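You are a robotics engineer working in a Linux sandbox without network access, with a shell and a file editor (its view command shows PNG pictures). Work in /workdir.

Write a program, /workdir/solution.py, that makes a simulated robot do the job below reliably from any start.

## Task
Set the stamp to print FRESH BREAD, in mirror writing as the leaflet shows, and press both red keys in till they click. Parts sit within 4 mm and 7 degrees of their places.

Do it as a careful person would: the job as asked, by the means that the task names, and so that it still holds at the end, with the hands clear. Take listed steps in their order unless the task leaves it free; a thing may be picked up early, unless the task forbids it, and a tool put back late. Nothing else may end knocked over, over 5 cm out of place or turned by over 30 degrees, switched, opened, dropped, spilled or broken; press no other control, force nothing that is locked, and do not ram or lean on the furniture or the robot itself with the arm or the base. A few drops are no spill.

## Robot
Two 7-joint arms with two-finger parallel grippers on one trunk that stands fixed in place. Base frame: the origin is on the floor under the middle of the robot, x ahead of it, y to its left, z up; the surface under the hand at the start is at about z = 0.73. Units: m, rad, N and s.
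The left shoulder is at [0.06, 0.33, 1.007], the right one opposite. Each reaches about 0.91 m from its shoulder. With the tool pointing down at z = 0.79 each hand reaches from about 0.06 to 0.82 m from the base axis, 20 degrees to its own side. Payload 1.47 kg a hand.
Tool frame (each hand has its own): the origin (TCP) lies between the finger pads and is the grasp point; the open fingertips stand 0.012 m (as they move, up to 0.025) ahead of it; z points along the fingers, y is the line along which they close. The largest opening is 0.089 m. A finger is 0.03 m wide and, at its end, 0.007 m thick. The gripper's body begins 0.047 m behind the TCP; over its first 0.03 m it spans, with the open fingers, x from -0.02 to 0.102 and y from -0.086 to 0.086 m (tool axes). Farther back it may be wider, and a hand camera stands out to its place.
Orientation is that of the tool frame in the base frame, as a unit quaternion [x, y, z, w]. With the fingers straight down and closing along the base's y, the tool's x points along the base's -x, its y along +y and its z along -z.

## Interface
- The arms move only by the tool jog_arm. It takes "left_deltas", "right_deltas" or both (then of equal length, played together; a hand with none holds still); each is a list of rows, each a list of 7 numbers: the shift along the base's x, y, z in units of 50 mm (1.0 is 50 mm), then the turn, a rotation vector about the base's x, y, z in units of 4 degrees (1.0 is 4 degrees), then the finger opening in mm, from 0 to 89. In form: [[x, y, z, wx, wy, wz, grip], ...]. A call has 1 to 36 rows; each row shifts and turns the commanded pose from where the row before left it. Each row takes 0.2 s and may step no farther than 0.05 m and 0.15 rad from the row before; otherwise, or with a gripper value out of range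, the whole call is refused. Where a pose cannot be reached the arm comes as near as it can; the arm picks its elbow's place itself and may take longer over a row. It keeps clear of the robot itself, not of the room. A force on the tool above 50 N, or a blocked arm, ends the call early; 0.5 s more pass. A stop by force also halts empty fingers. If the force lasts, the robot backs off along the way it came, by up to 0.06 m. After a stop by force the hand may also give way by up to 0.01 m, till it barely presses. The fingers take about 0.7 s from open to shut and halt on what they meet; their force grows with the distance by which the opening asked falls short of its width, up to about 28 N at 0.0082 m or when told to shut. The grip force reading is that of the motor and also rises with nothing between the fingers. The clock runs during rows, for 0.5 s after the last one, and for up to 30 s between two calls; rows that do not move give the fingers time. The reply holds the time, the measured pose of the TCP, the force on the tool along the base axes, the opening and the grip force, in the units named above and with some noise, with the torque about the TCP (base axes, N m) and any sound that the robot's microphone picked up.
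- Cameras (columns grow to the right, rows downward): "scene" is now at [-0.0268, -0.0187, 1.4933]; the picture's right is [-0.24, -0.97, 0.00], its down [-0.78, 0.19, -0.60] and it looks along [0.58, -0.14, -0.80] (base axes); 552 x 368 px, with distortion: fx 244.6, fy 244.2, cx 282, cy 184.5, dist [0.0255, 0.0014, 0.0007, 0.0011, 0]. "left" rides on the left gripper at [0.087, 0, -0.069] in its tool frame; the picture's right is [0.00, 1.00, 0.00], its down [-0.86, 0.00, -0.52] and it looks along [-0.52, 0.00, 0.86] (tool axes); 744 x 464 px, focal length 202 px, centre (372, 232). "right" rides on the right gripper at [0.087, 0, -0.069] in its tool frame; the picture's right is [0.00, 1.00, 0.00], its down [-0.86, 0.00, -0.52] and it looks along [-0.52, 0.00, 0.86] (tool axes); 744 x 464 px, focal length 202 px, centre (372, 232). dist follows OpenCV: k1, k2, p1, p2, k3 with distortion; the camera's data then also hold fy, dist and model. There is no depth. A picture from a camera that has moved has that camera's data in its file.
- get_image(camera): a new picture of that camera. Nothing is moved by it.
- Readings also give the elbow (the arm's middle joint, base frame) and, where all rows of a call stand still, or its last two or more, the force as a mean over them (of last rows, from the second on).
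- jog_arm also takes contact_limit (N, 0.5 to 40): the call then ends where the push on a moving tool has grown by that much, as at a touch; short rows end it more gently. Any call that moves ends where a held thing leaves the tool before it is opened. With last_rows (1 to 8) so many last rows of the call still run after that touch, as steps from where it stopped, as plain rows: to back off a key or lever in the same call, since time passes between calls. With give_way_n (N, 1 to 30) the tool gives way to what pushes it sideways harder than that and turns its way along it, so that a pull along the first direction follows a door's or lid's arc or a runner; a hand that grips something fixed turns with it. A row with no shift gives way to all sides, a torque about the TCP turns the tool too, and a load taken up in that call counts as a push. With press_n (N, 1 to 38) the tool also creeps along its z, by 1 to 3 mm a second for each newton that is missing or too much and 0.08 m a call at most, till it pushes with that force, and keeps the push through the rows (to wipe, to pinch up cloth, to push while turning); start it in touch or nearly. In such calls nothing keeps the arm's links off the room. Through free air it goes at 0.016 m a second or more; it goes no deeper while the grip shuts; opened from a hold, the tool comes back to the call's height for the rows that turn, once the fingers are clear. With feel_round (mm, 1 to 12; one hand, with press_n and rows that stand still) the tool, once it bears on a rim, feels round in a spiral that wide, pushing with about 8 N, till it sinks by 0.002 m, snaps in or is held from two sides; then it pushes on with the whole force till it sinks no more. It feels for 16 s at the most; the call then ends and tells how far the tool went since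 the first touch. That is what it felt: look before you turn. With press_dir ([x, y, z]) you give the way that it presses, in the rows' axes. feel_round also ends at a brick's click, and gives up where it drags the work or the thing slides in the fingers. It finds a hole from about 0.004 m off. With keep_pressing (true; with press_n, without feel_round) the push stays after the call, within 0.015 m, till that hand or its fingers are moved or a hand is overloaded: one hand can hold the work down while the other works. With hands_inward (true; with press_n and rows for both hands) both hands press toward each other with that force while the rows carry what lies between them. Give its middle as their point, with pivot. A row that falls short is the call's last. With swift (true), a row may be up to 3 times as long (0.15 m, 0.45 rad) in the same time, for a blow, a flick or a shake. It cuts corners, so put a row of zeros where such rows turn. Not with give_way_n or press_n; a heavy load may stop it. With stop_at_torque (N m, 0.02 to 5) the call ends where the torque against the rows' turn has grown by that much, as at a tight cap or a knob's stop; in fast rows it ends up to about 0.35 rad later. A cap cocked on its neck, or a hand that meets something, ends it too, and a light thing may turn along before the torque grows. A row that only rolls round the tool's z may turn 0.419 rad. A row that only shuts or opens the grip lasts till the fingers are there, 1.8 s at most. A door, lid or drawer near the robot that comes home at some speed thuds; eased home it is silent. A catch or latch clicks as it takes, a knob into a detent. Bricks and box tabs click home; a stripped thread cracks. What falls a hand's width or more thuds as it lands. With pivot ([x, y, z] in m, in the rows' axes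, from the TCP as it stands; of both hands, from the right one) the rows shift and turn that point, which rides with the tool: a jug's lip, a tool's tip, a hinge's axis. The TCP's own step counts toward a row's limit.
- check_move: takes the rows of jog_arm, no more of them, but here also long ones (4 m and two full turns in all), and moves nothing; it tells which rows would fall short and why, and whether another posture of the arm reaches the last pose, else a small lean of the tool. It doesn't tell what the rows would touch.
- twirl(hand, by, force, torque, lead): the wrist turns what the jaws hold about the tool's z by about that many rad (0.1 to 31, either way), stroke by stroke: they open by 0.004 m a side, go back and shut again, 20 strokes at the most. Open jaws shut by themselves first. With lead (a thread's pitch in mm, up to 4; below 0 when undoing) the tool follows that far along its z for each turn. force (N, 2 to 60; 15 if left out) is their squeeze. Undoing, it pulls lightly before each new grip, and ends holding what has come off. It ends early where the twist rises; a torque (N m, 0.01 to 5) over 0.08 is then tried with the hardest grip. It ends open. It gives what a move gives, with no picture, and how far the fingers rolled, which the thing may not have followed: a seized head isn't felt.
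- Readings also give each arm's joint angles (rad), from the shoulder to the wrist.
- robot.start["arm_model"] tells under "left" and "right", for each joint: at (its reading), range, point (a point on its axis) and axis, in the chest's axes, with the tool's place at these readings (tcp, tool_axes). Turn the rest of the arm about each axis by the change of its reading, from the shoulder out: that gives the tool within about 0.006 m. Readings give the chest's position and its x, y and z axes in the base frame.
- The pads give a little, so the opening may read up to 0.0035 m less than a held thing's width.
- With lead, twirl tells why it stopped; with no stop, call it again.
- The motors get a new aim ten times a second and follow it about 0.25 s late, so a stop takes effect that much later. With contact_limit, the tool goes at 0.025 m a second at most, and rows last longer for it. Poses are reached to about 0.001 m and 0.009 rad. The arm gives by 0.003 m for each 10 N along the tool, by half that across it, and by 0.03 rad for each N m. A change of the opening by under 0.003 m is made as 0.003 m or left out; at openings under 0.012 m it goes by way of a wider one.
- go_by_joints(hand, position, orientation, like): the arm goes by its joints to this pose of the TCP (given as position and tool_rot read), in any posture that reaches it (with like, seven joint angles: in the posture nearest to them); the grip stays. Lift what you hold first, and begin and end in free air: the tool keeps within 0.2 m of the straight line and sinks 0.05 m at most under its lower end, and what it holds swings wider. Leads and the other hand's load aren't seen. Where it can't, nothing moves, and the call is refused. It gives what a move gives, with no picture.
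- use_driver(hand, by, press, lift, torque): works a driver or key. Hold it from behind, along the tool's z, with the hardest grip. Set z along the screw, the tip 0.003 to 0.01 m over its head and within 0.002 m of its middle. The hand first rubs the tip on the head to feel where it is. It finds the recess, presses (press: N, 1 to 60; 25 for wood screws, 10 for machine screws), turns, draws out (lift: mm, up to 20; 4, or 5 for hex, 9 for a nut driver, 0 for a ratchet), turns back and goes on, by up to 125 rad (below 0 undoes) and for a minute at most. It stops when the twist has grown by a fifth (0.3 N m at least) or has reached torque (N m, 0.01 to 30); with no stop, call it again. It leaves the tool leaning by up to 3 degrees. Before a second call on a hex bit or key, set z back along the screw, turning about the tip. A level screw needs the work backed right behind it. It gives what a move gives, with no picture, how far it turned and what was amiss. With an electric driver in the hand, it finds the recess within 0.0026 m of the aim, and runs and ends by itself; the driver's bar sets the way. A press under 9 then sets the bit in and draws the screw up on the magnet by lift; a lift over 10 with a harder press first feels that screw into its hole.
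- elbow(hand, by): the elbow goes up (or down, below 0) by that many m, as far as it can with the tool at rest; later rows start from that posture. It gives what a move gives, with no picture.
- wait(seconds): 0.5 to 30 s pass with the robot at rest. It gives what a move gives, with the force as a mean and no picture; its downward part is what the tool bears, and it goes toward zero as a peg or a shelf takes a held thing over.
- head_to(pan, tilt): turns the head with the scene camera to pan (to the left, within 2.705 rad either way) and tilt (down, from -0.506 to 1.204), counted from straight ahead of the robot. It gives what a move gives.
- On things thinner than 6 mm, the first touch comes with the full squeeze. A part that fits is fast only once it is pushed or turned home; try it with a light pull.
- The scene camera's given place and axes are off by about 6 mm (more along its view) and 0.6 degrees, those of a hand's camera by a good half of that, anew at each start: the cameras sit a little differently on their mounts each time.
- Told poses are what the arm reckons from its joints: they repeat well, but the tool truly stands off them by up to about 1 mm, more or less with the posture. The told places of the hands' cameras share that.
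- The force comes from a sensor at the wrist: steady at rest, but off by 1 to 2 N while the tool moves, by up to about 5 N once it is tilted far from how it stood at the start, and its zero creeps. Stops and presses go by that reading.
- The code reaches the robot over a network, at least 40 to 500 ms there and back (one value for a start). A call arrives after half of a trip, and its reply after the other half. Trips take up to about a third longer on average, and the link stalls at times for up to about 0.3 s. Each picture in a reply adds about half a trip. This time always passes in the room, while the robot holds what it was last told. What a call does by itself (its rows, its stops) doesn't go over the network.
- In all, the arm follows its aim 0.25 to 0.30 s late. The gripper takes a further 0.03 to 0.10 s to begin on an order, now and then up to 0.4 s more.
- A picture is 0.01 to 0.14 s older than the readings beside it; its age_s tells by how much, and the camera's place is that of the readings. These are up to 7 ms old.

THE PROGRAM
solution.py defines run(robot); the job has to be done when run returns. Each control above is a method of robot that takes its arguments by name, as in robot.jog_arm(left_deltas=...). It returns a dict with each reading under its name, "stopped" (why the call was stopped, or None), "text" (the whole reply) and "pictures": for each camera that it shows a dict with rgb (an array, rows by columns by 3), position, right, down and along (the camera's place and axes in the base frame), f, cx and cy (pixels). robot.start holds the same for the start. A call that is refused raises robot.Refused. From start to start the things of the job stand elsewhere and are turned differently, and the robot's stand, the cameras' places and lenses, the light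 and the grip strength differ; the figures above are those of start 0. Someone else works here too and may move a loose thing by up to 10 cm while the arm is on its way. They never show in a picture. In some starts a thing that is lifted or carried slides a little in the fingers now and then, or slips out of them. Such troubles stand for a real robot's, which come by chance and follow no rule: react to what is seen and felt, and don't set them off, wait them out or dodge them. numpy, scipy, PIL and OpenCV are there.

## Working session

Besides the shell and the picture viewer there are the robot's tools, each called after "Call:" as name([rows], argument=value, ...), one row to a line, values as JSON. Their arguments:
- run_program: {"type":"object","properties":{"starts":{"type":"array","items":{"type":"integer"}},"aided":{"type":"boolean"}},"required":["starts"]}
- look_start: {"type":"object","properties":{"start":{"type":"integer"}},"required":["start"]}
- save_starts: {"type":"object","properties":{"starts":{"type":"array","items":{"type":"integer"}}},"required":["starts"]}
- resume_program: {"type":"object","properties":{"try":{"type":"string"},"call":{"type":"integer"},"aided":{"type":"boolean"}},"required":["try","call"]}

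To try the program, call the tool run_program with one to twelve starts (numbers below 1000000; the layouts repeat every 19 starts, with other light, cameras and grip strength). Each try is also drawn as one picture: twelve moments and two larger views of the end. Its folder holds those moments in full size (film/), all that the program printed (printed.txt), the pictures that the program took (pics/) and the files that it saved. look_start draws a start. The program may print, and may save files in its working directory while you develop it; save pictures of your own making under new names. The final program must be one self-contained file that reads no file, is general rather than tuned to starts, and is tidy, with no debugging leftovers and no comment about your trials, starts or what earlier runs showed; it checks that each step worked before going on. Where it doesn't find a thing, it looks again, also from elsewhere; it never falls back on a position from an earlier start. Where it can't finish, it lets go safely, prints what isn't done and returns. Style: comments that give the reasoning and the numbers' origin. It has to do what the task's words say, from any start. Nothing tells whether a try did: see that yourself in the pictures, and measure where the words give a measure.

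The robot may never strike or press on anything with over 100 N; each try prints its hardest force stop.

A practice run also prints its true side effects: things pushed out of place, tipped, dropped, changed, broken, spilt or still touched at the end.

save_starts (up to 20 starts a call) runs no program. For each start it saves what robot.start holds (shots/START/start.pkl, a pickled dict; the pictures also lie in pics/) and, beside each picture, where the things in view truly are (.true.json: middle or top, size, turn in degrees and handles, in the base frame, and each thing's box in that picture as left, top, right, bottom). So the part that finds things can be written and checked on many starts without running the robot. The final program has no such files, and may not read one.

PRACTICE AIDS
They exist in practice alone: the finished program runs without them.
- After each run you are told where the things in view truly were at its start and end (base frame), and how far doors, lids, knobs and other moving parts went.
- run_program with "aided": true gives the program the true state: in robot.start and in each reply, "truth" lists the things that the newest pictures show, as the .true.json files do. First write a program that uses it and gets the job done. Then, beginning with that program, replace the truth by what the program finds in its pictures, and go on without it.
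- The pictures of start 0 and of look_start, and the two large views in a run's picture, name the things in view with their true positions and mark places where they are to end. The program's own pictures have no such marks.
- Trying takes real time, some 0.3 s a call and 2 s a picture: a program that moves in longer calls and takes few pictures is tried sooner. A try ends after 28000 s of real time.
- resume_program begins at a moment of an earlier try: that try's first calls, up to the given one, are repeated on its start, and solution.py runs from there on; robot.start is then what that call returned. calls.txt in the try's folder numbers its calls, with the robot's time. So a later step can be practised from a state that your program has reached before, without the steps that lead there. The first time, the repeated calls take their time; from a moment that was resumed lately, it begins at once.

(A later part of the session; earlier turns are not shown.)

```bash
cd /workdir && cat src/c_arm.py src/d_room.py
```

```text
# ---------------------------------------------------------------------------------------------
# The arms
# ---------------------------------------------------------------------------------------------
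# From robot.start['arm_model']: the joints turn about z, y, z, y, z, y, z in turn, and these
# links lead from the shoulder to the elbow, on to the wrist and on to the TCP.
UPPER_ARM, FOREARM, HAND_LINK = np.array([(52.5, 0, 293), (-77.5, 0, 342.5), (-76, 0, 246.8)]) * MM
# The joints' ranges less 0.12 rad, so that small corrections stay possible; the elbow is also
# kept bent, because a stretched arm can't follow straight lines.
JOINT_LOW = np.array([-2.93, -1.90, -2.93, 0.62, -2.93, -1.53, -2.93])
JOINT_HIGH = np.array([2.93, 1.93, 2.93, 3.03, 2.93, 2.98, 2.93])
WIDE = 89 * MM


class Dropped(Exception):
    """The held part has left the fingers."""


class Arm:
    """One arm: its kinematics, its newest readings and its basic moves."""

    def __init__(self, robot, hand):
        self.robot, self.hand = robot, hand
        self.side = 1 if hand == 'left' else -1
        self.shoulder = np.array([0.06, 0.33 * self.side, 1.007])
        self.signs = np.array([-self.side, 1] * 3 + [-self.side])
        self.camera = None
        self.grip = WIDE                # the opening asked for
        self.held = None                # the Part in the fingers
        self.grasp = None               # the tool's pose in the held part's frame
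        self.clicks = 0                 # how many were heard during this arm's calls
        self.read(robot.start)

    def read(self, reply):
        axes = Rotation.from_quat(reply[self.hand + '_tool_rot']).as_matrix()
        self.pose = make_pose(reply[self.hand + '_position'], axes)
        self.joints = np.array(reply[self.hand + '_joint angles'])
        self.opening = reply[self.hand + '_opening']
        self.force = np.array(reply[self.hand + '_force'])
        self.clicks += 'snap' in reply['text']
        if self.held:
            self.held.pose = self.pose @ inverse(self.grasp)
            if 'left the tool' in reply['text'] or self.opening < self.held.width(self.grasp) - 5 * MM:
                raise Dropped

    def shape(self, joints):
        """The tool's poses, the elbow's places and the wrist's places for rows of joint angles."""
        angles = (joints * self.signs).T
        upper = rot('z', angles[0]) @ rot('y', angles[1]) @ rot('z', angles[2])
        fore = upper @ rot('y', angles[3])
        hand = fore @ rot('z', angles[4]) @ rot('y', angles[5])
        elbow = self.shoulder + upper @ UPPER_ARM
        wrist = elbow + fore @ FOREARM
        tool = np.tile(np.eye(4), (len(joints), 1, 1))
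        tool[:, :3, :3], tool[:, :3, 3] = hand @ rot('z', angles[6] + np.pi), wrist + hand @ HAND_LINK
        return tool, elbow, wrist

    def postures(self, pose):
        """Rows of joint angles that reach a pose, one for each of many rolls of the forearm."""
        roll = np.radians(np.arange(-120, 121, 6.0))
        span = (pose[:3, 3] - self.shoulder) @ pose[:3, :3]
        across = np.hypot(span[0], span[1]) + 1e-9
        upper, fore = np.linalg.norm(UPPER_ARM), np.linalg.norm(FOREARM)
        straight = np.arctan2(UPPER_ARM[0], UPPER_ARM[2]) - np.arctan2(FOREARM[0], FOREARM[2])
        # The wrist lies off the tool's axis, so its place and the last joint depend on each other.
        swing = np.zeros_like(roll)
        for _ in range(8):
            wrist = np.stack([-across * np.cos(swing), across * np.sin(swing), span[2] + 0 * swing], 1)
            wrist -= HAND_LINK
            cosine = (np.sum(wrist ** 2, 1) - upper ** 2 - fore ** 2) / (2 * upper * fore)
            bend = straight + np.arccos(cosine.clip(-1, 1))
            chord = UPPER_ARM @ rot('y', bend) + FOREARM
            swing = np.arcsin((-chord[:, 0] * np.sin(roll) / across).clip(-1, 1))
        spin = -swing - np.arctan2(span[1], span[0])
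        pitch = np.arctan2(chord[:, 0] * np.cos(roll), chord[:, 2]) - np.arctan2(wrist[:, 0], wrist[:, 2])
        root = (pose[:3, :3] @ rot('z', -spin - np.pi) @ rot('y', -pitch) @ rot('z', -roll)
                @ rot('y', -bend))
        joints = np.concatenate([np.stack([
            np.arctan2(sign * root[:, 1, 2], sign * root[:, 0, 2]),
            sign * np.arccos(root[:, 2, 2].clip(-1, 1)),
            np.arctan2(sign * root[:, 2, 1], -sign * root[:, 2, 0]), bend, roll, pitch, spin], 1)
            for sign in (1, -1)])
        joints = ((joints + np.pi) % (2 * np.pi) - np.pi) * self.signs
        joints = joints[((joints > JOINT_LOW) & (joints < JOINT_HIGH)).all(1)]
        return joints[np.abs(self.shape(joints)[0] - pose).max((1, 2)) < 2 * MM]

    def jog(self, target, grip=None, **options):
        """Move the tool in a straight line, by at most 25 mm and 6 degrees a row."""
        self.grip = self.grip if grip is None else grip
        shift = target[:3, 3] - self.pose[:3, 3]
        turn = Rotation.from_matrix(target[:3, :3] @ self.pose[:3, :3].T).as_rotvec(degrees=True)
        count = 1 + int(max(np.linalg.norm(shift) / 0.025, np.linalg.norm(turn) / 6))
        self.play([[*shift / 0.05 / count, *turn / 4 / count, self.grip / MM]] * count, **options)

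    def set_grip(self, grip):
        self.grip = grip
        self.play([[0] * 6 + [grip / MM]] * 2)

    def play(self, rows, **options):
        rows = np.array(rows, float).tolist()
        self.read(self.robot.jog_arm(**{self.hand + '_deltas': rows}, **options))

    def swing_to(self, joints):
        """Go to a posture by the joints.  Returns whether the arm got there."""
        pose = self.shape(joints[None])[0][0]
        try:
            self.read(self.robot.go_by_joints(
                hand=self.hand, position=pose[:3, 3].tolist(), like=joints.tolist(),
                orientation=Rotation.from_matrix(pose[:3, :3]).as_quat().tolist()))
        except self.robot.Refused:
            return False
        return distance(self.pose, pose) < 5 * MM and angle_between(self.pose, pose) < 3

    def snapshot(self):
        """A picture with the readings that belong to it."""
        return self.robot.get_image(camera=self.hand)['pictures'][self.hand], self.pose, self.opening


# ---------------------------------------------------------------------------------------------
# What is known of the room
# ---------------------------------------------------------------------------------------------
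HOVER = TABLE + 0.125           # at this height of the TCP, hand and load clear the filled stamp
PARK = np.array([0, -0.55, 0, 2.3, 0, 1.39, 0])     # hand drawn up in front of its own shoulder
FINGER_GAP = 3 * MM             # kept between the fingers and other things


def hover(pose):
    return raised(pose, HOVER - pose[2, 3])


def hand_skin(opening, finger_spacing):
    return np.concatenate([skin(*box, finger_spacing) for box in finger_boxes(opening)]
                          + [skin(*box, 3 * finger_spacing) for box in BODY_BOXES])


class Room:
    """The stamp, the parts and all else that the arms must keep off."""

    def __init__(self):
        self.stamp = None
        self.parts = []
        self.bare = np.zeros(MAP.shape[:2], bool)       # seen as table
        self.explained = self.bare.copy()               # taken up by the kit, now or earlier
        # Until the table has been seen: low things anywhere, tall ones beyond the kit's area.
        self.heights = TABLE + np.where(MAP[..., 0] < 0.78, 0.08, 1)
        # A wall looks like more table, so the hands go no farther sideways than the kit needs.
        self.side_limit = {1: 0.5, -1: 0.5}
        self.skins = {}

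    def loose(self, kind=None):
        return [part for part in self.parts if part.slot is None and kind in (None, part.kind)]

    def seated(self):
        return [part for part in self.parts if part.slot is not None]

    def boxes(self, without=None):
        """Pose and half size of the stamp and of each part."""
        stamp = [] if self.stamp is None else [(raised(self.stamp, STAMP_HALF[2]), STAMP_HALF)]
        return stamp + [(part.pose, part.half) for part in self.parts if part is not without]

    # -- learning from pictures ----------------------------------------------------------------
    def locate_stamp(self, views):
        """Measure where the stamp is, searching if it has moved.  Returns whether it was seen."""
        pose = None if self.stamp is None else fit_stamp(views, self.stamp, self.seated(), self.loose())
        if pose is None and (rough := find_stamp(views, self.heights < TABLE + 0.1)) is not None:
            pose = fit_stamp(views, rough, self.seated(), self.loose(), (4, 4, 2, 2))
        if pose is not None:
            self.stamp = pose
            for part in self.seated():
                part.pose = pose @ part.slot
        return pose is not None

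    def take_stock(self, views, held=None):
        """Bring the loose parts up to date: refine those in view, drop the gone, add the new."""
        in_front = [apply(part.pose, 1.2 * part.corners)
                    for part in self.parts if part is held or part.slot is not None]
        if self.stamp is not None:
            in_front.append(apply(raised(self.stamp, STAMP_HALF[2]), corners(-STAMP_HALF, STAMP_HALF)))
        hidden = {view: view.hand | view.covered(in_front) for view in views}
        for part in self.loose():
            clear = [view for view in views if view.steepness(part.pose[:3, 3]) > 0.6
                     and view.shows(apply(part.pose, part.corners), hidden[view]).all()]
            if part is not held and clear and not self.confirm(part, clear):
                self.parts.remove(part)
        # Areas in square millimetres: the ink of one letter, and a key from any side.
        sightings = [(view, point, is_key) for view in views for is_key, points in (
            (False, view.blobs(view.blueness > 0.06, TABLE + 0.026, 80, 600)),
            (True, view.blobs(view.redness > 0.14, TABLE + 0.009, 300, 1600))) for point in points]
        # The steepest look at a thing comes first, as it reads best.
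        for view, point, is_key in sorted(sightings, key=lambda seen: -seen[0].steepness(seen[1])):
            if (view.steepness(point) > 0.5 and view.shows(point[None], hidden[view])[0]
                    and self.on_open_table(point) and not self.part_at(point, held)):
                score, part = read_key(views, point) if is_key else read_letter(views, view, point)
                if score < 1.7 if is_key else score > 0.8:
                    self.parts.append(part)
        self.map_obstacles(held)

    @staticmethod
    def confirm(part, views):
        """Whether a part is still where it was; if so, its pose is refined."""
        if part.kind == 'key':
            outlines = red_outlines(views, part.pose[:3, 3])
            misfit, pose = fit_outline(outlines, part) if outlines else (np.inf, part.pose)
            alike = misfit < (1.0 if len(views) == 1 else 1.7)
        else:
            likeness, pose = fit_letter(views, part.kind, part.pose)
            alike = likeness > 0.75
        if not alike or distance(pose, part.pose) > 6 * MM:
            return False
        part.pose = pose
        return True

    def part_at(self, point, held=None):
        return next((part for part in self.parts if part is not held
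                     and np.linalg.norm(part.pose[:2, 3] - point[:2]) < 0.018), None)

    def on_open_table(self, point):
        """Real parts have table round them, unlike those drawn on the leaflet."""
        ring = point[:2] + np.concatenate([0.03 * BEARINGS, 0.045 * BEARINGS])
        return np.mean(map_value(self.bare | self.explained, ring)) > 0.45

    def map_obstacles(self, held=None):
        """Guess the height of all that is neither table nor kit."""
        for pose, half in self.boxes(held):
            # 25 mm round a thing of the kit is its shadow, or is hidden by it.
            self.explained |= box_distance(map_level(pose[2, 3]), pose, half) < 0.025
            side = 1 if pose[1, 3] > 0 else -1
            self.side_limit[side] = max(self.side_limit[side], abs(pose[1, 3]) + 0.09)
        free = self.bare | self.explained
        free |= np.cumsum(free, 0) == 0                 # the robot's side of the table's edge
        things = ndimage.binary_opening(~free, np.ones((3, 3)))
        bulky = ndimage.binary_opening(things, np.ones((12, 12)))
        # The leaflet leans back by 25 degrees: it rises a little over 2 mm for each millimetre.
        rows = np.arange(len(MAP))[:, None]
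        behind = rows - np.maximum.accumulate(np.where(bulky, 0, rows))
        depth = np.maximum(ndimage.distance_transform_edt(bulky), 0.85 * behind) * CELL
        self.heights = TABLE + 0.06 * things + 2.5 * depth

    # -- keeping clear -------------------------------------------------------------------------
    def skin(self, opening, spacing):
        size = (round(opening / MM), spacing)
        if size not in self.skins:
            self.skins[size] = hand_skin(opening, spacing)
        return self.skins[size]

    def hand_fits(self, pose, opening, part, gap):
        """Whether the hand can be at a pose among the things, and so come straight down to it."""
        points = apply(pose, self.skin(opening, 5 * MM))
        if np.any(points[:, 2] < map_value(self.heights, points)):
            return False
        points = points[points[:, 2] < TABLE + 0.06]
        for box, half in self.boxes(part):
            top = box[2, 3] + np.abs(box[2, :3]) @ half
            low = points[points[:, 2] < top + 0.5 * MM] * (1, 1, 0) + (0, 0, box[2, 3])
            if distance(box, pose) < 0.3 and np.any(box_distance(low, box, half) < gap):
                return False
        return True

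    def intrusions(self, arm, joints, other, other_joints, with_hand=True):
        """For rows of joint angles: how far the arm is too low, too far out, too near the other."""
        tool, elbow, wrist = arm.shape(joints)
        bones = bone_points(tool, elbow, wrist)
        # The links are up to 0.13 m thick.
        points = (bones[:, :6, None] + 0.065 * np.vstack([np.eye(3), -np.eye(3)])).reshape(len(joints), -1, 3)
        if with_hand:
            shell = self.skin(arm.opening if arm.held else WIDE, 0.02)
            if arm.held:
                shell = np.vstack([shell, apply(inverse(arm.grasp), arm.held.corners)])
            points = np.hstack([points, shell @ tool[:, :3, :3].transpose(0, 2, 1) + tool[:, None, :3, 3]])
        floor = np.maximum(map_value(self.heights, points), TABLE + 0.055) + 0.015
        out = arm.side * points[..., 1] - self.side_limit[arm.side]
        others = bone_points(*other.shape(other_joints[None]))[0]
        apart = np.linalg.norm(bones[:, :, None] - others, axis=-1).min((1, 2))
        # The elbow's housing stands out sideways, so the elbow gets a limit of its own.
        return np.stack([(floor - points[..., 2]).max(1), out.max(1),
                         arm.side * elbow[:, 1] - 0.4, 0.21 - apart], 1).clip(0)


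def bone_points(tool, elbow, wrist):
    """Six points along the forearm, then four on to the TCP."""
    return np.concatenate([np.linspace(elbow, wrist, 6, axis=1),
                           np.linspace(wrist, tool[:, :3, 3], 5, axis=1)[:, 1:]], 1)
```

```bash
cd /workdir && cat src/e_plan.py src/f_job.py
```

```text
# ---------------------------------------------------------------------------------------------
# Planning
# ---------------------------------------------------------------------------------------------
OPEN_BY = 10 * MM               # the fingers come down and let go this much wider than a part
ENTRY = 5 * MM                  # a block goes down this far short of its neighbour, then slides up
# Leans of the tool about its closing line, best first; above 0 the camera's side goes down, and
# beyond 30 degrees the camera would meet the table.  A flip goes from one extreme to the other.
LEANS = (0, -10, 10, -20, 20, -30, 30, -45, -60)
FLIPS = (-60, 30)
# One frame for each face of a box that can be up.
UPS = list({tuple(turn[:3, 2]): turn for turn in BOX_TURNS}.values())


def slot_pose(y, index):
    """The place in the stamp's frame of a row's block, counted from the far end, or of its key."""
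    if index < 5:
        # Each block has 0.2 mm of play.
        return make_pose((-ROW_END + BLOCK_HALF[0] + 24.2 * MM * index, y, FLOOR + BLOCK_HALF[2]))
    return make_pose((ROW_END - KEY_HALF[0] - 0.4 * MM, y, FLOOR + KEY_HALF[2]))


def finger_pose(turn, lean, width, limits):
    """The tool's pose in a part's frame, leaning from the z of a frame and closing along its y.

    Each of the two limits is (direction, level): the fingertips' edge keeps just above that level.
    """
    axes = (turn @ turned('y', 180 - lean))[:3, :3]
    directions = [direction for direction, _ in limits] + [axes[:, 1]]
    levels = [level + FINGER_HALF_WIDTH * abs(axes[:, 0] @ direction) for direction, level in limits]
    return make_pose(np.linalg.solve(directions, levels + [0]) - fingertip(width) * axes[:, 2], axes)


def slot_grasps(part):
    """Grasps of an upright part that leave the fingers above the rails and off its neighbour."""
    for lean, back in itertools.product(LEANS[:5], (0, 4 * MM)):
        for turn in (np.eye(4), turned('z', 180)):
            # The key goes in last, right beside a block, and its fingers overhang the red wall.
            edge = -part.half[0] + (2 if part.kind == 'key' else 3) * MM + back
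            limits = [(np.array([0, 0, 1]), RAIL - FLOOR + 1.5 * MM - part.half[2]),
                      (np.array([1, 0, 0]), edge)]
            yield abs(lean) / 10 + 100 * back, finger_pose(turn, lean, 2 * part.half[1], limits)


def table_grasps(part, pose):
    """Grasps to set a part down again, either as it rests or flipped by a quarter turn."""
    for turn in BOX_TURNS:
        ahead, closing, up = turn[:3, :3].T
        if pose[2, :3] @ up < 0.9:
            continue
        width = 2 * np.abs(closing) @ part.half
        above_table = (up, 2.5 * MM - np.abs(up) @ part.half)
        for lean, shift in itertools.product(LEANS, (0, 7 * MM, -7 * MM)):
            centred = shift - FINGER_HALF_WIDTH * np.cos(np.radians(lean))
            # With a lean, the fingertips' lower corner comes toward the middle, to keep the hold.
            centred += 6 * MM * np.sin(np.radians(lean))
            yield (abs(lean) / 10 + 200 * abs(shift),
                   finger_pose(turn, lean, width, [above_table, (ahead, centred)]))
        for lean in FLIPS:
            next_up = np.sign(lean) * -ahead
            yield (2 + (lean > 0), finger_pose(turn, lean, width, [
                above_table, (next_up, 2.5 * MM - np.abs(next_up) @ part.half)]))


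class Planner:
    """Chooses hands, grasps, places to set a part down, and the arms' ways."""

    def __init__(self, room, arms):
        self.room, self.arms = room, arms
        self.failed = []                # (arm, tool pose) that didn't work and aren't tried again
        self.spots, self.known = [], {}
        self.random = np.random.default_rng(0)

    def other(self, arm):
        return self.arms[1 - self.arms.index(arm)]

    def arms_for(self, point):
        """The nearer arm first; one that is already out gets a head start."""
        return sorted(self.arms, key=lambda arm: np.linalg.norm(point - arm.shoulder)
                      - 0.1 * (np.abs(arm.joints - PARK).max() > 0.1))

    def free_postures(self, arm, pose, with_hand=True):
        """The postures for a pose that keep clear, the most natural one first."""
        joints = arm.postures(pose)
        if len(joints):
            joints = joints[~self.room.intrusions(arm, joints, self.other(arm), PARK, with_hand).any(1)]
        strain = joints ** 2 @ (0.1, 0, 1, 0, 0.3, 0, 0) + 0.02 * np.sum((joints - arm.joints) ** 2, 1)
        return joints[np.argsort(strain)]

    def approach(self, arm, pose, opening, part, gap=FINGER_GAP):
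        """The posture from which the hand can go straight down to a pose, or None."""
        if any(arm is tried and distance(pose, at) < 3 * MM and angle_between(pose, at) < 5
               for tried, at in self.failed) or not self.room.hand_fits(pose, opening, part, gap):
            return None
        low = self.free_postures(arm, pose, with_hand=False)
        if not len(low):
            return None
        return next((joints for joints in self.free_postures(arm, hover(pose))
                     if np.abs(low - joints).max(1).min() < 0.45), None)

    def start_search(self, part, slot):
        """Choose some roomy spots within easy reach of a hand, well apart from each other."""
        self.known = {}
        grid = np.array(list(itertools.product(np.arange(0.38, 0.69, 0.02),
                                               np.arange(-0.32, 0.33, 0.02), [TABLE + 0.012])))
        room = map_value(ndimage.distance_transform_edt(
            (self.room.bare | self.room.explained) & (self.room.heights <= TABLE)) * CELL, grid)
        for box, half in self.room.boxes(part):
            room = np.minimum(room, box_distance(grid, box, half))
        way = sum(np.linalg.norm(grid - pose[:3, 3], axis=1) for pose in (part.pose, self.room.stamp @ slot))
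        merit = np.minimum(room, 0.08) - 0.05 * way - 0.2 * np.abs(grid[:, 0] - 0.5)
        self.spots = []
        for i in np.argsort(-merit):
            if room[i] > 0.04 and all(np.linalg.norm(grid[i] - spot) > 0.1 for spot in self.spots):
                self.spots.append(grid[i])
        del self.spots[5:]

    def pick(self, part, slot, most=3):
        """(arm, grasp, posture) that gets a part to its slot with the fewest stops, or None."""
        self.start_search(part, slot)
        for stops in range(most + 1):
            if choice := self.pick_within(part, part.pose, slot, stops):
                return choice

    def place(self, arm, slot, fewest=0):
        """(the held part's next pose, posture, whether that is its slot), or None."""
        self.start_search(arm.held, slot)
        for stops in range(fewest, 4):
            if choice := self.place_within(arm.held, arm, arm.grasp, slot, stops):
                return (*choice, stops == 0)

    def pick_within(self, part, pose, slot, stops):
        """A way to take a part from that pose so that so many stops on the table will do."""
        # Each quarter turn that the part is from upright takes a stop.
        if round(1 - pose[2, 2]) > stops:
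            return None
        grasps = table_grasps(part, pose) if stops else slot_grasps(part)
        options = [(cost + 0.5 * rank, arm, grasp) for cost, grasp in grasps
                   for rank, arm in enumerate(self.arms_for(pose[:3, 3]))]
        for _, arm, grasp in sorted(options, key=lambda option: option[0]):
            if stops and not self.next_ups(part, grasp, stops):
                continue
            joints = self.approach(arm, pose @ grasp, part.width(grasp) + OPEN_BY, part)
            if joints is not None and self.place_within(part, arm, grasp, slot, stops):
                return arm, grasp, joints

    def place_within(self, part, arm, grasp, slot, stops):
        """(pose, posture) to put a held part so that so many stops, this one included, will do."""
        opening = part.width(grasp) + OPEN_BY
        if stops == 0:
            seat = self.room.stamp @ slot
            if not self.suits_slot(part, grasp):
                return None
            joints = self.approach(arm, seat @ grasp, opening, part, gap=1 * MM)
            return None if joints is None else (seat, joints)
        for index, spot in enumerate(self.spots):
            for up, yaw in itertools.product(self.next_ups(part, grasp, stops), range(0, 360, 30)):
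                state, rest = (index, up, yaw, stops), part.resting(spot, UPS[up], yaw)
                if self.known.get(state, True):
                    joints = self.approach(arm, rest @ grasp, opening, part, gap=3 * FINGER_GAP)
                    if joints is not None:
                        if state not in self.known:
                            self.known[state] = bool(self.pick_within(part, rest, slot, stops - 1))
                        if self.known[state]:
                            return rest, joints

    @staticmethod
    def suits_slot(part, grasp):
        """Held across its length, about upright, and with the fingertips short of the rails."""
        tips = apply(grasp, [(x, 0, fingertip(part.width(grasp)))
                             for x in (-FINGER_HALF_WIDTH, FINGER_HALF_WIDTH)])
        return (abs(grasp[1, 1]) > 0.9 and grasp[2, 2] < -0.9
                and tips[:, 2].min() + part.half[2] > RAIL - FLOOR - 1 * MM)

    @staticmethod
    def next_ups(part, grasp, stops):
        """Which UPS a part so held can be set down with, if so many stops are to do."""
        tips = apply(grasp, [(x, 0, fingertip(part.width(grasp)))
                             for x in (-FINGER_HALF_WIDTH, FINGER_HALF_WIDTH)])
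        return [index for index, up in enumerate(turn[:3, 2] for turn in UPS)
                if round(1 - up[2]) < stops and grasp[:3, 2] @ up < -0.35 and grasp[:3, 0] @ up > -0.6
                and (tips @ up).min() > -np.abs(up) @ part.half]

    def press(self, key):
        """(arm, tool pose in the key's frame, posture) to set the shut fingertips on a key."""
        for lean, edge, yaw in itertools.product(LEANS[:5], (0, 1, -1), (90, 270, 0, 180)):
            # The tips are 30 mm wide and the block beside the key stands higher than the key,
            # so they press a little toward the red wall, and with their lower corner if they lean.
            if lean == 0 or edge == np.sign(lean):
                touch = (make_pose((2.5 * MM, 0, key.half[2])) @ turned('z', yaw) @ turned('y', 180 - lean)
                         @ make_pose((-edge * (FINGER_HALF_WIDTH - 6 * MM * (lean == 0)), 0, -fingertip(0))))
                for arm in self.arms_for(key.pose[:3, 3]):
                    joints = self.approach(arm, key.pose @ touch, 0, key, gap=1.5 * MM)
                    if joints is not None:
                        return arm, touch, joints

    def lookout(self, point, directions):
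        """(arm, posture) that aims a camera at a point from the first direction that is in reach."""
        for direction in directions:
            turn = Rotation.align_vectors([-direction], [(0, 0, 1)])[0].as_matrix()
            poses = [make_pose(point + 0.24 * direction, turn) @ turned('z', roll) @ inverse(NOMINAL_MOUNT)
                     for roll in range(0, 360, 30)]
            for pose, arm in itertools.product(sorted(poses, key=lambda pose: pose[2, 2]),
                                               self.arms_for(point)):
                if len(joints := self.free_postures(arm, pose)):
                    return arm, joints[0]

    def route(self, arm, goal, first_try=0):
        """Postures to pass on the way to a goal: straight in the joints, or bowed till it is clear."""
        other, start = self.other(arm), arm.joints
        # An arm that starts out too near something may stay as near.
        allowed = self.room.intrusions(arm, np.array([start, goal]), other, other.joints).max(0) + 2 * MM
        for attempt in range(first_try, 300):
            # Drawing the shoulder back lifts the hand; if that won't do, chance has to help.
            bow = np.array([0, -0.1 * min(attempt, 3), 0, 0, 0, 0, 0])
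            if attempt > 3:
                bow += self.random.normal(0, 0.1 + 0.002 * attempt, 7)
            bends = [(start + (goal - start) * share + bow).clip(JOINT_LOW, JOINT_HIGH)
                     for share in (0.2, 0.8) if attempt]
            legs = list(itertools.pairwise([start, *bends, goal]))
            way = np.concatenate([np.linspace(a, b, 2 + int(np.abs(b - a).max() / 0.06)) for a, b in legs])
            if np.all(self.room.intrusions(arm, way, other, other.joints) <= allowed):
                # go_by_joints refuses wide swings, so no leg turns an arm joint by over 1 rad.
                return [joints for a, b in legs for joints in
                        np.linspace(a, b, 2 + int(np.abs((b - a) * (1, 1, 1, 1, 1, 1, 0.3)).max()))[1:]]


# ---------------------------------------------------------------------------------------------
# The job
# ---------------------------------------------------------------------------------------------
TOUCH = 4                       # N: twice the wrist sensor's error in motion
HARDEST_PRESS = 35              # N: push fits take up to 30 N
# Where each camera looks straight down from (x, y to its own side), and the tool's yaw there.
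# The fingers hide a part of each picture, so the nearest one is taken the other way round.
SURVEY = ((0.72, 0.22, 180), (0.52, 0.22, 180), (0.40, 0.22, 0))
SURVEY_HEIGHT = TABLE + 0.25


class Stuck(Exception):
    """The job can't go on."""


def sight_lines(bearings, tilt):
    """Directions toward a camera that is tilted away from straight above to these bearings."""
    return [(turned('z', bearing) @ turned('y', tilt))[:3, 2] for bearing in bearings]


# From straight above if possible, else from the robot's side.
FROM_ABOVE = sight_lines([0], 0) + sight_lines([180], 20) + sight_lines([180, 135, 225], 35)


class Job:
    def __init__(self, robot):
        self.arms = [Arm(robot, hand) for hand in HANDS]
        self.room = Room()
        self.planner = Planner(self.room, self.arms)
        # Each row is filled from its closed end and then locked, as on the leaflet.
        self.steps = [(kind, word, slot_pose(y, index)) for word, y in ROWS
                      for index, kind in enumerate([*reversed(word), 'key'])]

    def run(self):
        self.survey()
        while self.steps:
            kind, _, slot = self.steps[0]
            part = self.bring(kind, slot)
            if kind == 'key' and not part.locked:
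                self.press(part)
            del self.steps[0]
        self.inspect()

    # -- moving --------------------------------------------------------------------------------
    def travel(self, arm, goal):
        """Go to a posture through free air, with the other arm out of the way."""
        if goal is not PARK:
            self.travel(self.planner.other(arm), PARK)
        for attempt in range(6):
            if np.abs(arm.joints - goal).max() < 0.05:
                return
            route = self.planner.route(arm, goal, first_try=2 * attempt)
            if route and all(arm.swing_to(joints) for joints in route):
                return
        raise Stuck(f'the {arm.hand} arm found no way')

    @staticmethod
    def rise(arm):
        """Go straight up to the hover height; a press leaves the arm's aim low, hence twice."""
        for _ in range(2):
            if arm.pose[2, 3] < HOVER - 3 * MM:
                arm.jog(hover(arm.pose))

    def lower(self, arm, pose, grip=None):
        """Line up above a pose and feel down to it.  Returns how far above it the tool stopped."""
        arm.jog(raised(pose, arm.pose[2, 3] - pose[2, 3]), grip)
        arm.jog(pose, contact_limit=TOUCH)
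        return arm.pose[2, 3] - pose[2, 3]

    def let_go(self, arm):
        opening, arm.held = arm.held.width(arm.grasp) + OPEN_BY, None
        arm.set_grip(opening)
        self.rise(arm)

    # -- looking -------------------------------------------------------------------------------
    @staticmethod
    def look(arm):
        if not arm.held and arm.grip != WIDE:
            arm.set_grip(WIDE)
        return View(arm.camera, *arm.snapshot())

    def look_at(self, point, directions=FROM_ABOVE):
        """A list with one view of a point, or an empty one if no camera gets there."""
        if not (choice := self.planner.lookout(point, directions)):
            return []
        self.travel(*choice)
        return [self.look(choice[0])]

    def survey(self, shift=(0, 0)):
        """Look all over the table, calibrate the cameras if need be, and take stock."""
        views = []
        for arm in sorted(self.arms, key=lambda arm: -arm.side * arm.pose[1, 3]):
            self.travel(arm, PARK)
            arm.set_grip(WIDE)
        for arm in self.arms:
            shots = []
            for x, y, yaw in SURVEY:
                eye = make_pose((x + shift[0], (y + shift[1]) * arm.side, SURVEY_HEIGHT))
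                pose = eye @ turned('z', yaw + 90) @ turned('x', 180) @ inverse(NOMINAL_MOUNT)
                if len(joints := self.planner.free_postures(arm, pose)):
                    self.travel(arm, joints[0])
                    shots.append(arm.snapshot())
            if shots and not (arm.camera and arm.camera.trusted):
                arm.camera = Camera([picture for picture, _, _ in shots])
            views += [View(arm.camera, *shot) for shot in shots]
        for view in views:
            self.room.bare |= bare_table(view)
        self.room.locate_stamp(views)
        self.room.take_stock(views)

    def find(self, kind):
        """The loose parts of a kind, looking again from elsewhere while there is none."""
        for shift in ((-0.03, 0.09), (-0.02, -0.1), (0, 0), None):
            if self.room.stamp is not None and self.room.loose(kind):
                return self.room.loose(kind)
            if shift:
                self.survey(shift)
        raise Stuck('the stamp was not found' if self.room.stamp is None else f'no {kind} was found')

    def settle_doubt(self, key):
        """Look along a key from both ends, or as near to that as the arms get, and read it anew."""
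        middle, views = key.pose[:3, 3], []
        length = np.degrees(np.arctan2(key.pose[1, 1], key.pose[0, 1]))
        for end in (length, length + 180):
            views += self.look_at(middle, sight_lines(end + np.array([0, 25, -25, 50, -50]), 40))
        misfit, seen = read_key(views, middle)
        if misfit < 1.2:
            key.pose, key.doubtful = seen.pose, False
        else:
            self.room.parts.remove(key)

    # -- handling ------------------------------------------------------------------------------
    def bring(self, kind, slot):
        """Get a part of that kind into a slot, by as many moves as it takes."""
        for _ in range(15):
            parts = self.find(kind)
            if doubtful := [part for part in parts if part.doubtful]:
                self.settle_doubt(doubtful[0])
                continue
            part, arm, grasp, joints = self.choose(parts, slot)
            try:
                if self.pick_up(part, arm, grasp, joints) and self.deliver(arm, slot):
                    return part
            except Dropped:
                self.recover(arm)
        raise Stuck(f'the {kind} could not be brought to its place')

    def choose(self, parts, slot):
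        """The part that takes the fewest stops, and how to pick it up."""
        parts = sorted(parts, key=lambda part: distance(part.pose, self.room.stamp))
        for most, part in itertools.product((0, 1, 3), parts):
            if choice := self.planner.pick(part, slot, most):
                return (part, *choice)
        raise Stuck(f'no hand can get at the {parts[0].kind}')

    def pick_up(self, part, arm, grasp, joints):
        """Returns whether the part is in the hand; if not, the room is up to date again."""
        self.travel(arm, joints)
        view = self.look(arm)
        self.room.take_stock([view])
        if part not in self.room.parts:
            return False
        if part.kind != 'key':
            # This is the closest look so far, so it has the last word on the letter.
            _, seen = read_letter([view], view, apply(part.pose, ink_middle(part.kind)))
            if seen.kind and (seen.kind != part.kind or angle_between(seen.pose, part.pose) > 20 and seen.kind != 'H'):
                part.kind, part.pose = seen.kind, seen.pose
                return False
        pose, width = part.pose @ grasp, part.width(grasp)
        if not self.room.hand_fits(pose, width + OPEN_BY, part, 1 * MM):
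            return False
        self.lower(arm, pose, width + OPEN_BY)
        if distance(arm.pose, pose) < 2.5 * MM:
            arm.set_grip(0)
            # The pads give, so the opening may read up to 3.5 mm less than the part's width.
            if -4 * MM < arm.opening - width < 2 * MM:
                arm.held, arm.grasp = part, grasp
                self.rise(arm)
                return True
            arm.set_grip(width + OPEN_BY)
        self.planner.failed.append((arm, pose))
        self.rise(arm)
        self.room.take_stock([self.look(arm)])
        return False

    def deliver(self, arm, slot):
        """Put the held part into its slot, or else on the table.  Returns whether it is in."""
        part, misses = arm.held, 0
        for _ in range(8):
            if not (choice := self.planner.place(arm, slot, fewest=misses > 1)):
                break
            rest, joints, is_slot = choice
            self.travel(arm, joints)
            view = self.look(arm)
            self.measure_grasp(arm, view)
            if is_slot:
                if not self.room.locate_stamp([view]):
                    raise Stuck('the stamp was lost from sight')
                rest = self.room.stamp @ slot
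            self.room.take_stock([view], part)
            pose = rest @ arm.grasp
            if (distance(hover(pose), arm.pose) > 0.02
                    or not self.room.hand_fits(pose, part.width(arm.grasp) + OPEN_BY, part, 0.2 * MM)):
                continue
            if not is_slot:
                if self.lower(arm, raised(pose, -0.5 * MM)) < 6 * MM:
                    self.let_go(arm)
                    part.pose = rest
                    self.room.take_stock([self.look(arm)])
                    return False
                self.planner.failed.append((arm, pose))
                self.rise(arm)
            elif self.insert(arm, slot):
                return True
            else:
                misses += 1
        raise Stuck(f'the {part.kind} could not be put down')

    def recover(self, arm):
        """Find out where a part has fallen."""
        part, arm.held = arm.held, None
        self.room.parts.remove(part)
        arm.set_grip(part.width(arm.grasp) + OPEN_BY)
        self.rise(arm)
        self.room.take_stock([self.look(arm)])
        for bearing in (0, 90, 180, 270):
            self.look_at(part.pose[:3, 3] * (1, 1, 0) + (0, 0, TABLE + 0.03), sight_lines(bearing + np.array([0, 30, -30]), 35))

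    @staticmethod
    def measure_grasp(arm, view):
        """See how the part sits between the pads: it can slide along them and turn on them."""
        part, spread, axes = arm.held, (0, 0, 3, 0, 0, 0), np.eye(3)
        if part.kind == 'key':
            outlines = red_outlines([view], part.pose[:3, 3])
            misfit, pose = fit_outline(outlines, part, spread, axes) if outlines else (np.inf, None)
            seen = misfit < 1
        else:
            likeness, pose = fit_letter([view], part.kind, part.pose, spread, axes)
            seen = likeness > 0.75
        if seen:
            return pose

    def insert(self, arm, slot):
        """Lower the held part into its channel.  Returns whether it went in."""
        part, seat = arm.held, self.room.stamp @ slot
        entry = 0 if part.kind == 'key' else ENTRY
        # The channel leaves about 1.5 mm either way; a part that misses it stops 12 mm early.
        clicks = arm.clicks
        for aside in (0, 1.5, -1.5):
            pose = seat @ make_pose((entry, aside * MM, 0)) @ arm.grasp
            if self.lower(arm, raised(pose, -0.5 * MM)) < 6 * MM:
                if entry:
                    arm.jog(make_pose(-(entry + 0.3 * MM) * seat[:3, 0]) @ arm.pose)
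                self.let_go(arm)
                part.slot, part.pose, part.locked = slot, seat, arm.clicks > clicks
                return True
            arm.jog(raised(arm.pose, 8 * MM))
        self.rise(arm)
        return False

    def press(self, key):
        """Press a key with the shut fingertips, harder and harder till it clicks."""
        for _ in range(3):
            if not (choice := self.planner.press(key)):
                break
            arm, touch, joints = choice
            self.travel(arm, joints)
            self.room.locate_stamp([self.look(arm)])
            pose = key.pose @ touch
            arm.set_grip(0)
            idle, clicks = arm.force[2], arm.clicks
            self.lower(arm, pose)
            # The arm gives about 1 mm for each 1.5 N, so each of these steps adds some 3 N.
            for _ in range(20):
                if arm.clicks > clicks or arm.force[2] - idle > HARDEST_PRESS:
                    break
                arm.play([[0, 0, -2 * MM / 0.05, 0, 0, 0, 0]] + [[0] * 7] * 2)
            self.rise(arm)
            if arm.clicks > clicks:
                key.locked = True
                return
            self.planner.failed.append((arm, pose))
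        raise Stuck('the key did not click')

    def inspect(self):
        """Read the finished stamp."""
        views = self.look_at(raised(self.room.stamp, RAIL)[:3, 3])
        self.room.locate_stamp(views)
        for part in self.room.parts:
            if part.slot is not None and part.kind != 'key':
                likeness, pose = fit_letter(views, part.kind, part.pose)
                if likeness < 0.7 or distance(pose, part.pose) > 4 * MM or angle_between(pose, part.pose) > 7:
                    print(f'The {part.kind} does not seem to sit right.')

    def withdraw(self):
        for arm in self.arms:
            self.rise(arm)
            self.travel(arm, PARK)


def run(robot):
    job = Job(robot)
    try:
        job.run()
    except Stuck as reason:
        print(f'Stopped: {reason}.  Not done:', ', '.join(f'{kind} of {word}' for kind, word, _ in job.steps))
    job.withdraw()
```

```bash
cd /workdir && cat debug_tail.py mk.sh build.py ev.sh sh.py gr.py; ls; ls runs | tail -20
```

```text
# ======== development only ========
import pickle, time, traceback
_LOG = open('log.txt', 'w'); _SHOTS = []; _STATE = {'truth': None, 'n': 0, 't': 0}
np.set_printoptions(precision=1, suppress=True, linewidth=200)
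def _log(*a): print('[%d %.0f]' % (_STATE['n'], _STATE['t']), *a, file=_LOG, flush=True)
def _yaw(p): return np.degrees(np.arctan2(p[1, 0], p[0, 0]))
def _p(p): return '(%.0f %.0f %.0f|%.0f l%.0f)' % (*p[:3, 3] * 1e3, _yaw(p), -np.degrees(np.arcsin(np.clip(p[2, 0], -1, 1))))
def _rel(a, b):
    d = inverse(a) @ b
    return np.r_[d[:3, 3] * 1e3, Rotation.from_matrix(d[:3, :3]).as_rotvec(degrees=True)]
class _Robot:
    def __init__(s, r): s.r = r; s.start = r.start; s.Refused = r.Refused
    def __getattr__(s, name):
        def call(**k):
            try: r = getattr(s.r, name)(**k)
            except s.r.Refused as e:
                _log('REFUSED', name, str(e)[:150]); raise
            _STATE['n'] += 1; _STATE['t'] = r.get('time', _STATE['t'])
            if r.get('truth'): _STATE['truth'] = r['truth']
            extra = [l for l in r['text'].split('\n') if l and not l.startswith(('left', 'right', 'chest', 'head', 'time'))]
            if name != 'get_image' and (r['stopped'] or extra): _log('  ', name, 'touch' if 'as much as was asked' in str(r['stopped']) else r['stopped'], [e[:140] for e in extra if e != r['stopped']][:3] if not r['stopped'] else [e for e in extra if 'heard' in e])
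            return r
        return call
def _wrap(cls, name, before=None, after=None):
    raw = cls.__dict__[name]; static = isinstance(raw, staticmethod); f = raw.__func__ if static else raw
    def g(*a, **k):
        c = before(*a, **k) if before else None
        r = f(*a, **k)
        if after: after(c, r, *a, **k)
        return r
    setattr(cls, name, staticmethod(g) if static else g)
def _inv(room): return ''.join(sorted(p.kind[0] + '?' * int(p.doubtful) for p in room.loose()))
def _err(part):
    if not _STATE['truth']: return ''
    T = [t for t in _STATE['truth'] if ('key' if part.kind == 'key' else 'letter %s ' % part.kind.lower()) in t['name']]
    if not T: return 'notruth'
    t = min(T, key=lambda t: np.linalg.norm(np.array(t['centre']) - part.pose[:3, 3]))
    return 'true-est %s yaw %.0f tilt %s' % (-(part.pose[:3, 3] - t['centre']) @ part.pose[:3, :3] * 1e3, (_yaw(part.pose) - t['yaw'] + 180) % 360 - 180, t.get('tilt'))
def _shot(c, r, arm):
    _SHOTS.append(dict(n=_STATE['n'], hand=arm.hand, pose=arm.pose, opening=arm.opening, truth=_STATE['truth'], held=arm.held and (arm.held.kind, arm.grasp),
                       pic={k: v for k, v in r[0].items() if k != 'rgb'}, png=cv2.imencode('.png', r[0]['rgb'])[1]))
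_wrap(Arm, 'snapshot', after=_shot)
_wrap(Job, 'survey', after=lambda c, r, j, *a: _log('survey', _inv(j.room), j.room.stamp is not None and _p(j.room.stamp), [a.camera.trusted for a in j.arms]))
_wrap(Room, 'take_stock', before=lambda room, *a: list(room.parts), after=lambda c, r, room, *a: c and c != room.parts and _log('  STOCK gone', [p.kind + _p(p.pose) for p in c if p not in room.parts], 'new', [p.kind + _p(p.pose) for p in room.parts if p not in c]))
_wrap(Room, 'locate_stamp', before=lambda room, v: room.stamp, after=lambda c, r, room, v: c is not None and _log('  stamp', r, _rel(c, room.stamp)[[0, 1, 5]]))
_wrap(Job, 'pick_up', before=lambda j, part, arm, grasp, q: _log('pick', part.kind, arm.hand, _p(part.pose), _p(part.pose @ grasp)), after=lambda c, r, j, part, arm, *a: _log('  picked' if r else '  NOT PICKED', '%.1f' % (arm.opening * 1e3)))
_wrap(Job, 'measure_grasp', before=lambda arm, v: arm.grasp, after=lambda c, r, arm, v: _log('  grasp', 'UNSEEN' if r is None else _rel(arm.held.pose, r)[[0, 2, 4]], _err(arm.held), _p(arm.pose)))
_wrap(Job, 'lower', after=lambda c, r, j, arm, pose, *a: _log('  lower %.1f' % (r * 1e3), (arm.pose[:2, 3] - pose[:2, 3]) * 1e3, 'F', arm.force))
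_wrap(Job, 'insert', after=lambda c, r, *a: _log('  inserted' if r else '  NOT INSERTED'))
_wrap(Job, 'press', after=lambda c, r, *a: _log('pressed'))
_wrap(Job, 'settle_doubt', before=lambda j, k: k.pose, after=lambda c, r, j, k: _log('doubt', k.doubtful, '%.0f' % angle_between(c, k.pose)))
_wrap(Job, 'recover', before=lambda j, arm: _log('  DROPPED', arm.held.kind, _p(arm.held.pose), 'in stamp frame', apply(inverse(j.room.stamp), arm.held.pose[:3, 3]) * 1e3) or Part(arm.held.kind, arm.held.pose), after=lambda c, r, j, arm: _log('  LANDED', _near(c)))
def _near(part):
    T = [t for t in _STATE['truth'] or [] if ('key' if part.kind == 'key' else 'letter %s ' % part.kind.lower()) in t['name']]
    return T and {k: v for k, v in min(T, key=lambda t: np.linalg.norm(np.array(t['centre'])[:2] - part.pose[:2, 3])).items() if k in ('centre', 'yaw', 'tilt', 'foot_top_z')}
_wrap(Arm, 'swing_to', after=lambda c, r, arm, q: r or _log('  SWING FAILED', q, arm.joints))
_run = run
def run(robot):
    t0 = time.time()
    try: _run(_Robot(robot))
    except Exception: _log(traceback.format_exc()); print('CRASH', traceback.format_exc()[-400:])
    finally:
        _log('end cpu %.0f real %.0f' % (time.process_time(), time.time() - t0)); pickle.dump(_SHOTS, open('shots.pkl', 'wb'))
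#!/bin/bash
cd /workdir && python3 build.py && cat debug_tail.py >> solution.py && python3 -c "import ast;ast.parse(open('solution.py').read())"
import glob,sys
open('solution.py' if len(sys.argv)<2 else sys.argv[1],'w').write(''.join(open(f).read() for f in sorted(glob.glob('src/?_*.py'))))
#!/bin/bash
# unusual events of the given runs
for d in "$@"; do echo "== $d $(tail -1 $d/log.txt)"; grep -h "lower [0-9][0-9]\|lower [4-9]\|NOT\|STOCK\|DROP\|LANDED\|REFUS\|SWING\|doubt\|survey\|stamp False\|Error\|stopped" $d/log.txt | cut -c1-${W:-170}; done
"""offline helpers: views from shots.pkl"""
import subprocess,sys,pickle,time,glob,re; subprocess.run([sys.executable,'build.py','dev.py'])
from dev import *; from mont import *
import dev
np.set_printoptions(precision=1,suppress=True,linewidth=170)
def yaw(p): return np.degrees(np.arctan2(p[1,0],p[0,0]))
def wrap(a): return (a+180)%360-180
def rel(a,b):
    d=inverse(a)@b; return np.r_[d[:3,3]*1e3,Rotation.from_matrix(d[:3,:3]).as_rotvec(degrees=True)]
def shots(run):
    S=pickle.load(open('runs/%s/shots.pkl'%run,'rb'))
    for s in S: s['pic']['rgb']=cv2.imdecode(s['png'],1)
    cams={h:Camera([s['pic'] for s in S[:6] if s['hand']==h]) for h in HANDS}
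    for s in S: s['view']=View(cams[s['hand']],s['pic'],s['pose'],s['opening'])
    return S
def tpose(t,z=None): return make_pose((*t['centre'][:2],t['centre'][2] if z is None else z))@turned('z',t['yaw'])
def tstamp(s): return next((tpose(t,TABLE) for t in s['truth'] if 'stamp' in t['name']),None)
def seated(s):
    st=tstamp(s); out=[]
    for t in s['truth']:
        if abs(t['centre'][2]-.769)<.003 and 'stamp' not in t['name']:
            p=Part('key' if 'key' in t['name'] else t['name'][7].upper(),tpose(t)); l=apply(inverse(st),t['centre'])
            p.slot=slot_pose(np.sign(l[1])*.026,int(round((l[0]+.0569)/.0242))); p.pose=st@p.slot; out.append(p)
    return out
def held(s):
    return Part(s['held'][0],s['pose']@inverse(s['held'][1])) if s['held'] else None
def crop(v,pt,r,size=400,marks=()):
    px=v.project(pt); z=size/(2*r); M=np.array([[z,0,size/2-z*px[0]],[0,z,size/2-z*px[1]]])
    im=gam(cv2.warpAffine(np.clip(v.rgb,0,255),M,(size,size),flags=cv2.INTER_CUBIC).clip(0,255)).copy()
    for pts,col in marks:
        for q in v.project(pts): cv2.circle(im,tuple(np.int32(np.round(M@[*q,1]))),1,col,-1)
    return im
import re,sys,numpy as np
A=[]
for d in sys.argv[1:]:
    kind=None
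    for l in open(d+'/log.txt'):
        m=re.search(r'\] pick (\S+) (\S+) .* \(.*\|\S+ l(\S+)\)',l)
        if m: kind,lean=m.group(1),m.group(3)
        m=re.search(r'grasp (UNSEEN|\[.*?\]) true-est \[(.*?)\] yaw (\S+) tilt (\S+)',l)
        if m:
            e=np.array(m.group(2).split(),float); tilt=float(m.group(4)); z=np.nan if m.group(1)=='UNSEEN' else float(m.group(1)[1:-1].split()[1])
            A.append((*e,z))
            if np.abs(e).max()>2.6 or 2<tilt<87 or abs(z)>2.6: print(d[5:],kind,lean,l.strip()[:120])
A=np.array(A); print(len(A),np.nanmean(A,0).round(2),np.nanstd(A,0).round(2))
build.py
cam.py
collect.py
data.py
debug_tail.py
dev.py
ev.sh
fing.pkl
fing.py
fing2.py
fing3.pkl
fing3.py
fit0.py
fit1.py
gl0.py
gl1.py
gl2.py
glyph.pkl
gr.py
he.pkl
he0.npy
head.py
ik.py
kin.py
mk.sh
mont.py
pics
room.py
runs
sh.py
shots
solution.py
src
start0
t1.py
t10.py
t2.py
t3.py
t4.py
t5.py
t6.py
t7.py
t8.py
t9.py
truth_all.txt
tv.py
v
006_start4
006_start5
006_start6
006_start8
007_start0
008_start0
009_start0
010_start0
011_start0
012_start0
013_start0
013_start1
013_start2
013_start3
014_start4
014_start5
014_start6
014_start7
014_start8
014_start9
```

View /workdir/start0/pics/000_scene.png

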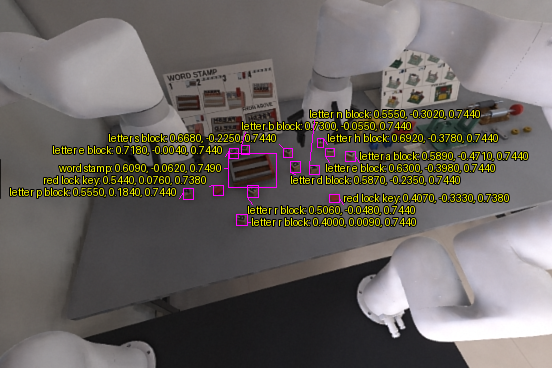

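```bash
cd /workdir && ./ev.sh runs/014_*
```

```text
== runs/014_start4 [346 588] end cpu 10 real 219
[24 38] survey ABDEEFHNPRRSkk? (622 24 730|-24 l-0) [np.True_, np.True_]
[94 167]   STOCK gone ['F(663 382 743|98 l-0)'] new ['F(587 379 743|93 l-0)']
[94 167]   NOT PICKED 88.9
[114 200] doubt False 2
[125 221]    go_by_joints stopped (left hand): the held thing left the tool; the commanded pose is now the measured one []
[125 221]   DROPPED key (529 143 838|-166 l-90) in stamp frame [-132.9   71.9  108. ]
[128 224]   STOCK gone [] new ['key(617 159 738|179 l-90)']
[137 239]   LANDED {'centre': [0.616, 0.159, 0.738], 'yaw': -171.0, 'tilt': 90, 'foot_top_z': [0.73, 0.746]}
[141 244] doubt False 0
== runs/014_start5 [318 645] end cpu 9 real 223
[21 44] survey ABDEEFHNPRRSkk?k? (571 -2 730|-38 l-0) [np.True_, np.True_]
[32 68]   lower 8.0 [-0.4 -0.1] F [ 0.5 -0.1 -0.8]
[35 72]   lower 11.1 [0.5 0.7] F [-0.1 -0.5  0. ]
[116 239] doubt False 2
[119 247] doubt True 0
[207 424]   STOCK gone ['E(725 162 743|-154 l-0)'] new ['E(658 135 743|-163 l-0)']
[207 424]   NOT PICKED 88.8
[258 523]   STOCK gone [] new ['key(718 -625 744|0 l-0)']
[272 550] doubt True 0
== runs/014_start6 [292 537] end cpu 9 real 197
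[22 38] survey ABDEEFHNPRRSkk? (590 -85 730|-17 l-0) [np.True_, np.True_]
[83 152]   STOCK gone [] new ['key(905 -349 744|-139 l-0)']
[99 180] doubt False 0
[101 182] doubt True 0
== runs/014_start7 [332 549] end cpu 9 real 207
[22 36] survey ABDEEFHNPRRSkk (612 -30 730|-95 l-0) [np.True_, np.True_]
[34 64]   lower 8.4 [-0.  -0.7] F [0.  0.2 0.1]
[37 67]   lower 9.7 [-0.4  0.7] F [-0.2  0.1 -0.5]
[40 70]   lower 9.7 [-0.2 -0.1] F [0.4 0.1 0.3]
[42 72]   NOT INSERTED
[118 194]   STOCK gone [] new ['key(950 191 738|165 l-90)']
[135 226] doubt True 0
[207 345] REFUSED go_by_joints it found no way there; nothing moved
[207 345]   SWING FAILED [ 0.6  0.8 -0.   1.  -0.1  1.3 -0.1] [ 0.4  0.8 -0.   1.1  0.   0.9  2.1]
[208 346] REFUSED go_by_joints it found no way there; nothing moved
[208 346]   SWING FAILED [ 0.6  0.7 -0.1  1.  -0.2  1.4 -0.2] [ 0.5  0.6 -0.   1.1 -0.   1.   1.5]
[209 348] REFUSED go_by_joints it found no way there; nothing moved
[209 348]   SWING FAILED [ 0.5  0.4 -0.1  1.  -0.2  1.2 -0.2] [ 0.4  0.3 -0.1  1.1 -0.1  1.   1.2]
[210 350] REFUSED go_by_joints it found no way there; nothing moved
[210 350]   SWING FAILED [ 0.7  0.4 -0.1  1.  -0.5  1.4 -0.5] [ 0.5  0.1 -0.   1.  -0.5  1.1  0.7]
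== runs/014_start8 [341 541] end cpu 9 real 202
[23 36] survey ABDEEFHNPRRSkk (495 71 730|123 l-0) [np.True_, np.True_]
[41 68]   STOCK gone [] new ['key(880 -249 742|24 l-0)']
[83 139]   STOCK gone ['R(731 76 743|148 l-0)'] new ['R(825 53 743|155 l-0)']
[83 139]   NOT PICKED 88.4
[120 197] doubt True 0
[173 278]    go_by_joints stopped (right hand): the held thing left the tool; the commanded pose is now the measured one ['heard: thud']
[173 278]   DROPPED D (657 -137 828|176 l-0) in stamp frame [-260.5  -18.7   98.5]
[176 282]   STOCK gone [] new ['D(669 -163 743|180 l-0)']
[185 295]   LANDED {'centre': [0.669, -0.162, 0.744], 'yaw': -177.0, 'tilt': 0, 'foot_top_z': [0.73, 0.757]}
[210 336]   lower 7.0 [ 0.3 -0.2] F [ 0.  -0.1  0. ]
[213 339]   lower 6.5 [0.4 0.5] F [ 0.7  0.4 -0.4]
[216 342]   lower 6.0 [0.2 0.8] F [ 0.1 -0.2  0.3]
[260 418]    jog_arm stopped in row 4 (right hand): the held thing left the tool; the commanded pose is now the measured one []
[260 418]   DROPPED B (752 -83 813|142 l-0) in stamp frame [-269.1 -125.9   83. ]
[264 422]   STOCK gone [] new ['B(751 -90 743|141 l-0)']
[271 434]   LANDED {'centre': [0.751, -0.09, 0.744], 'yaw': 141.0, 'tilt': 0, 'foot_top_z': [0.73, 0.757]}
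== runs/014_start9 [312 601] end cpu 9 real 211
[23 44] survey ABDEEFHNPRRSk?k? (611 62 730|91 l-0) [np.True_, np.True_]
[63 128]   STOCK gone ['E(530 216 743|-47 l-0)'] new ['E(490 174 743|-45 l-0)']
[63 128]   NOT PICKED 88.8
[112 223] doubt False 178
[120 240] doubt False 180
[240 468]   lower 8.7 [0.  0.3] F [ 0.5 -0.7 -0.4]
```

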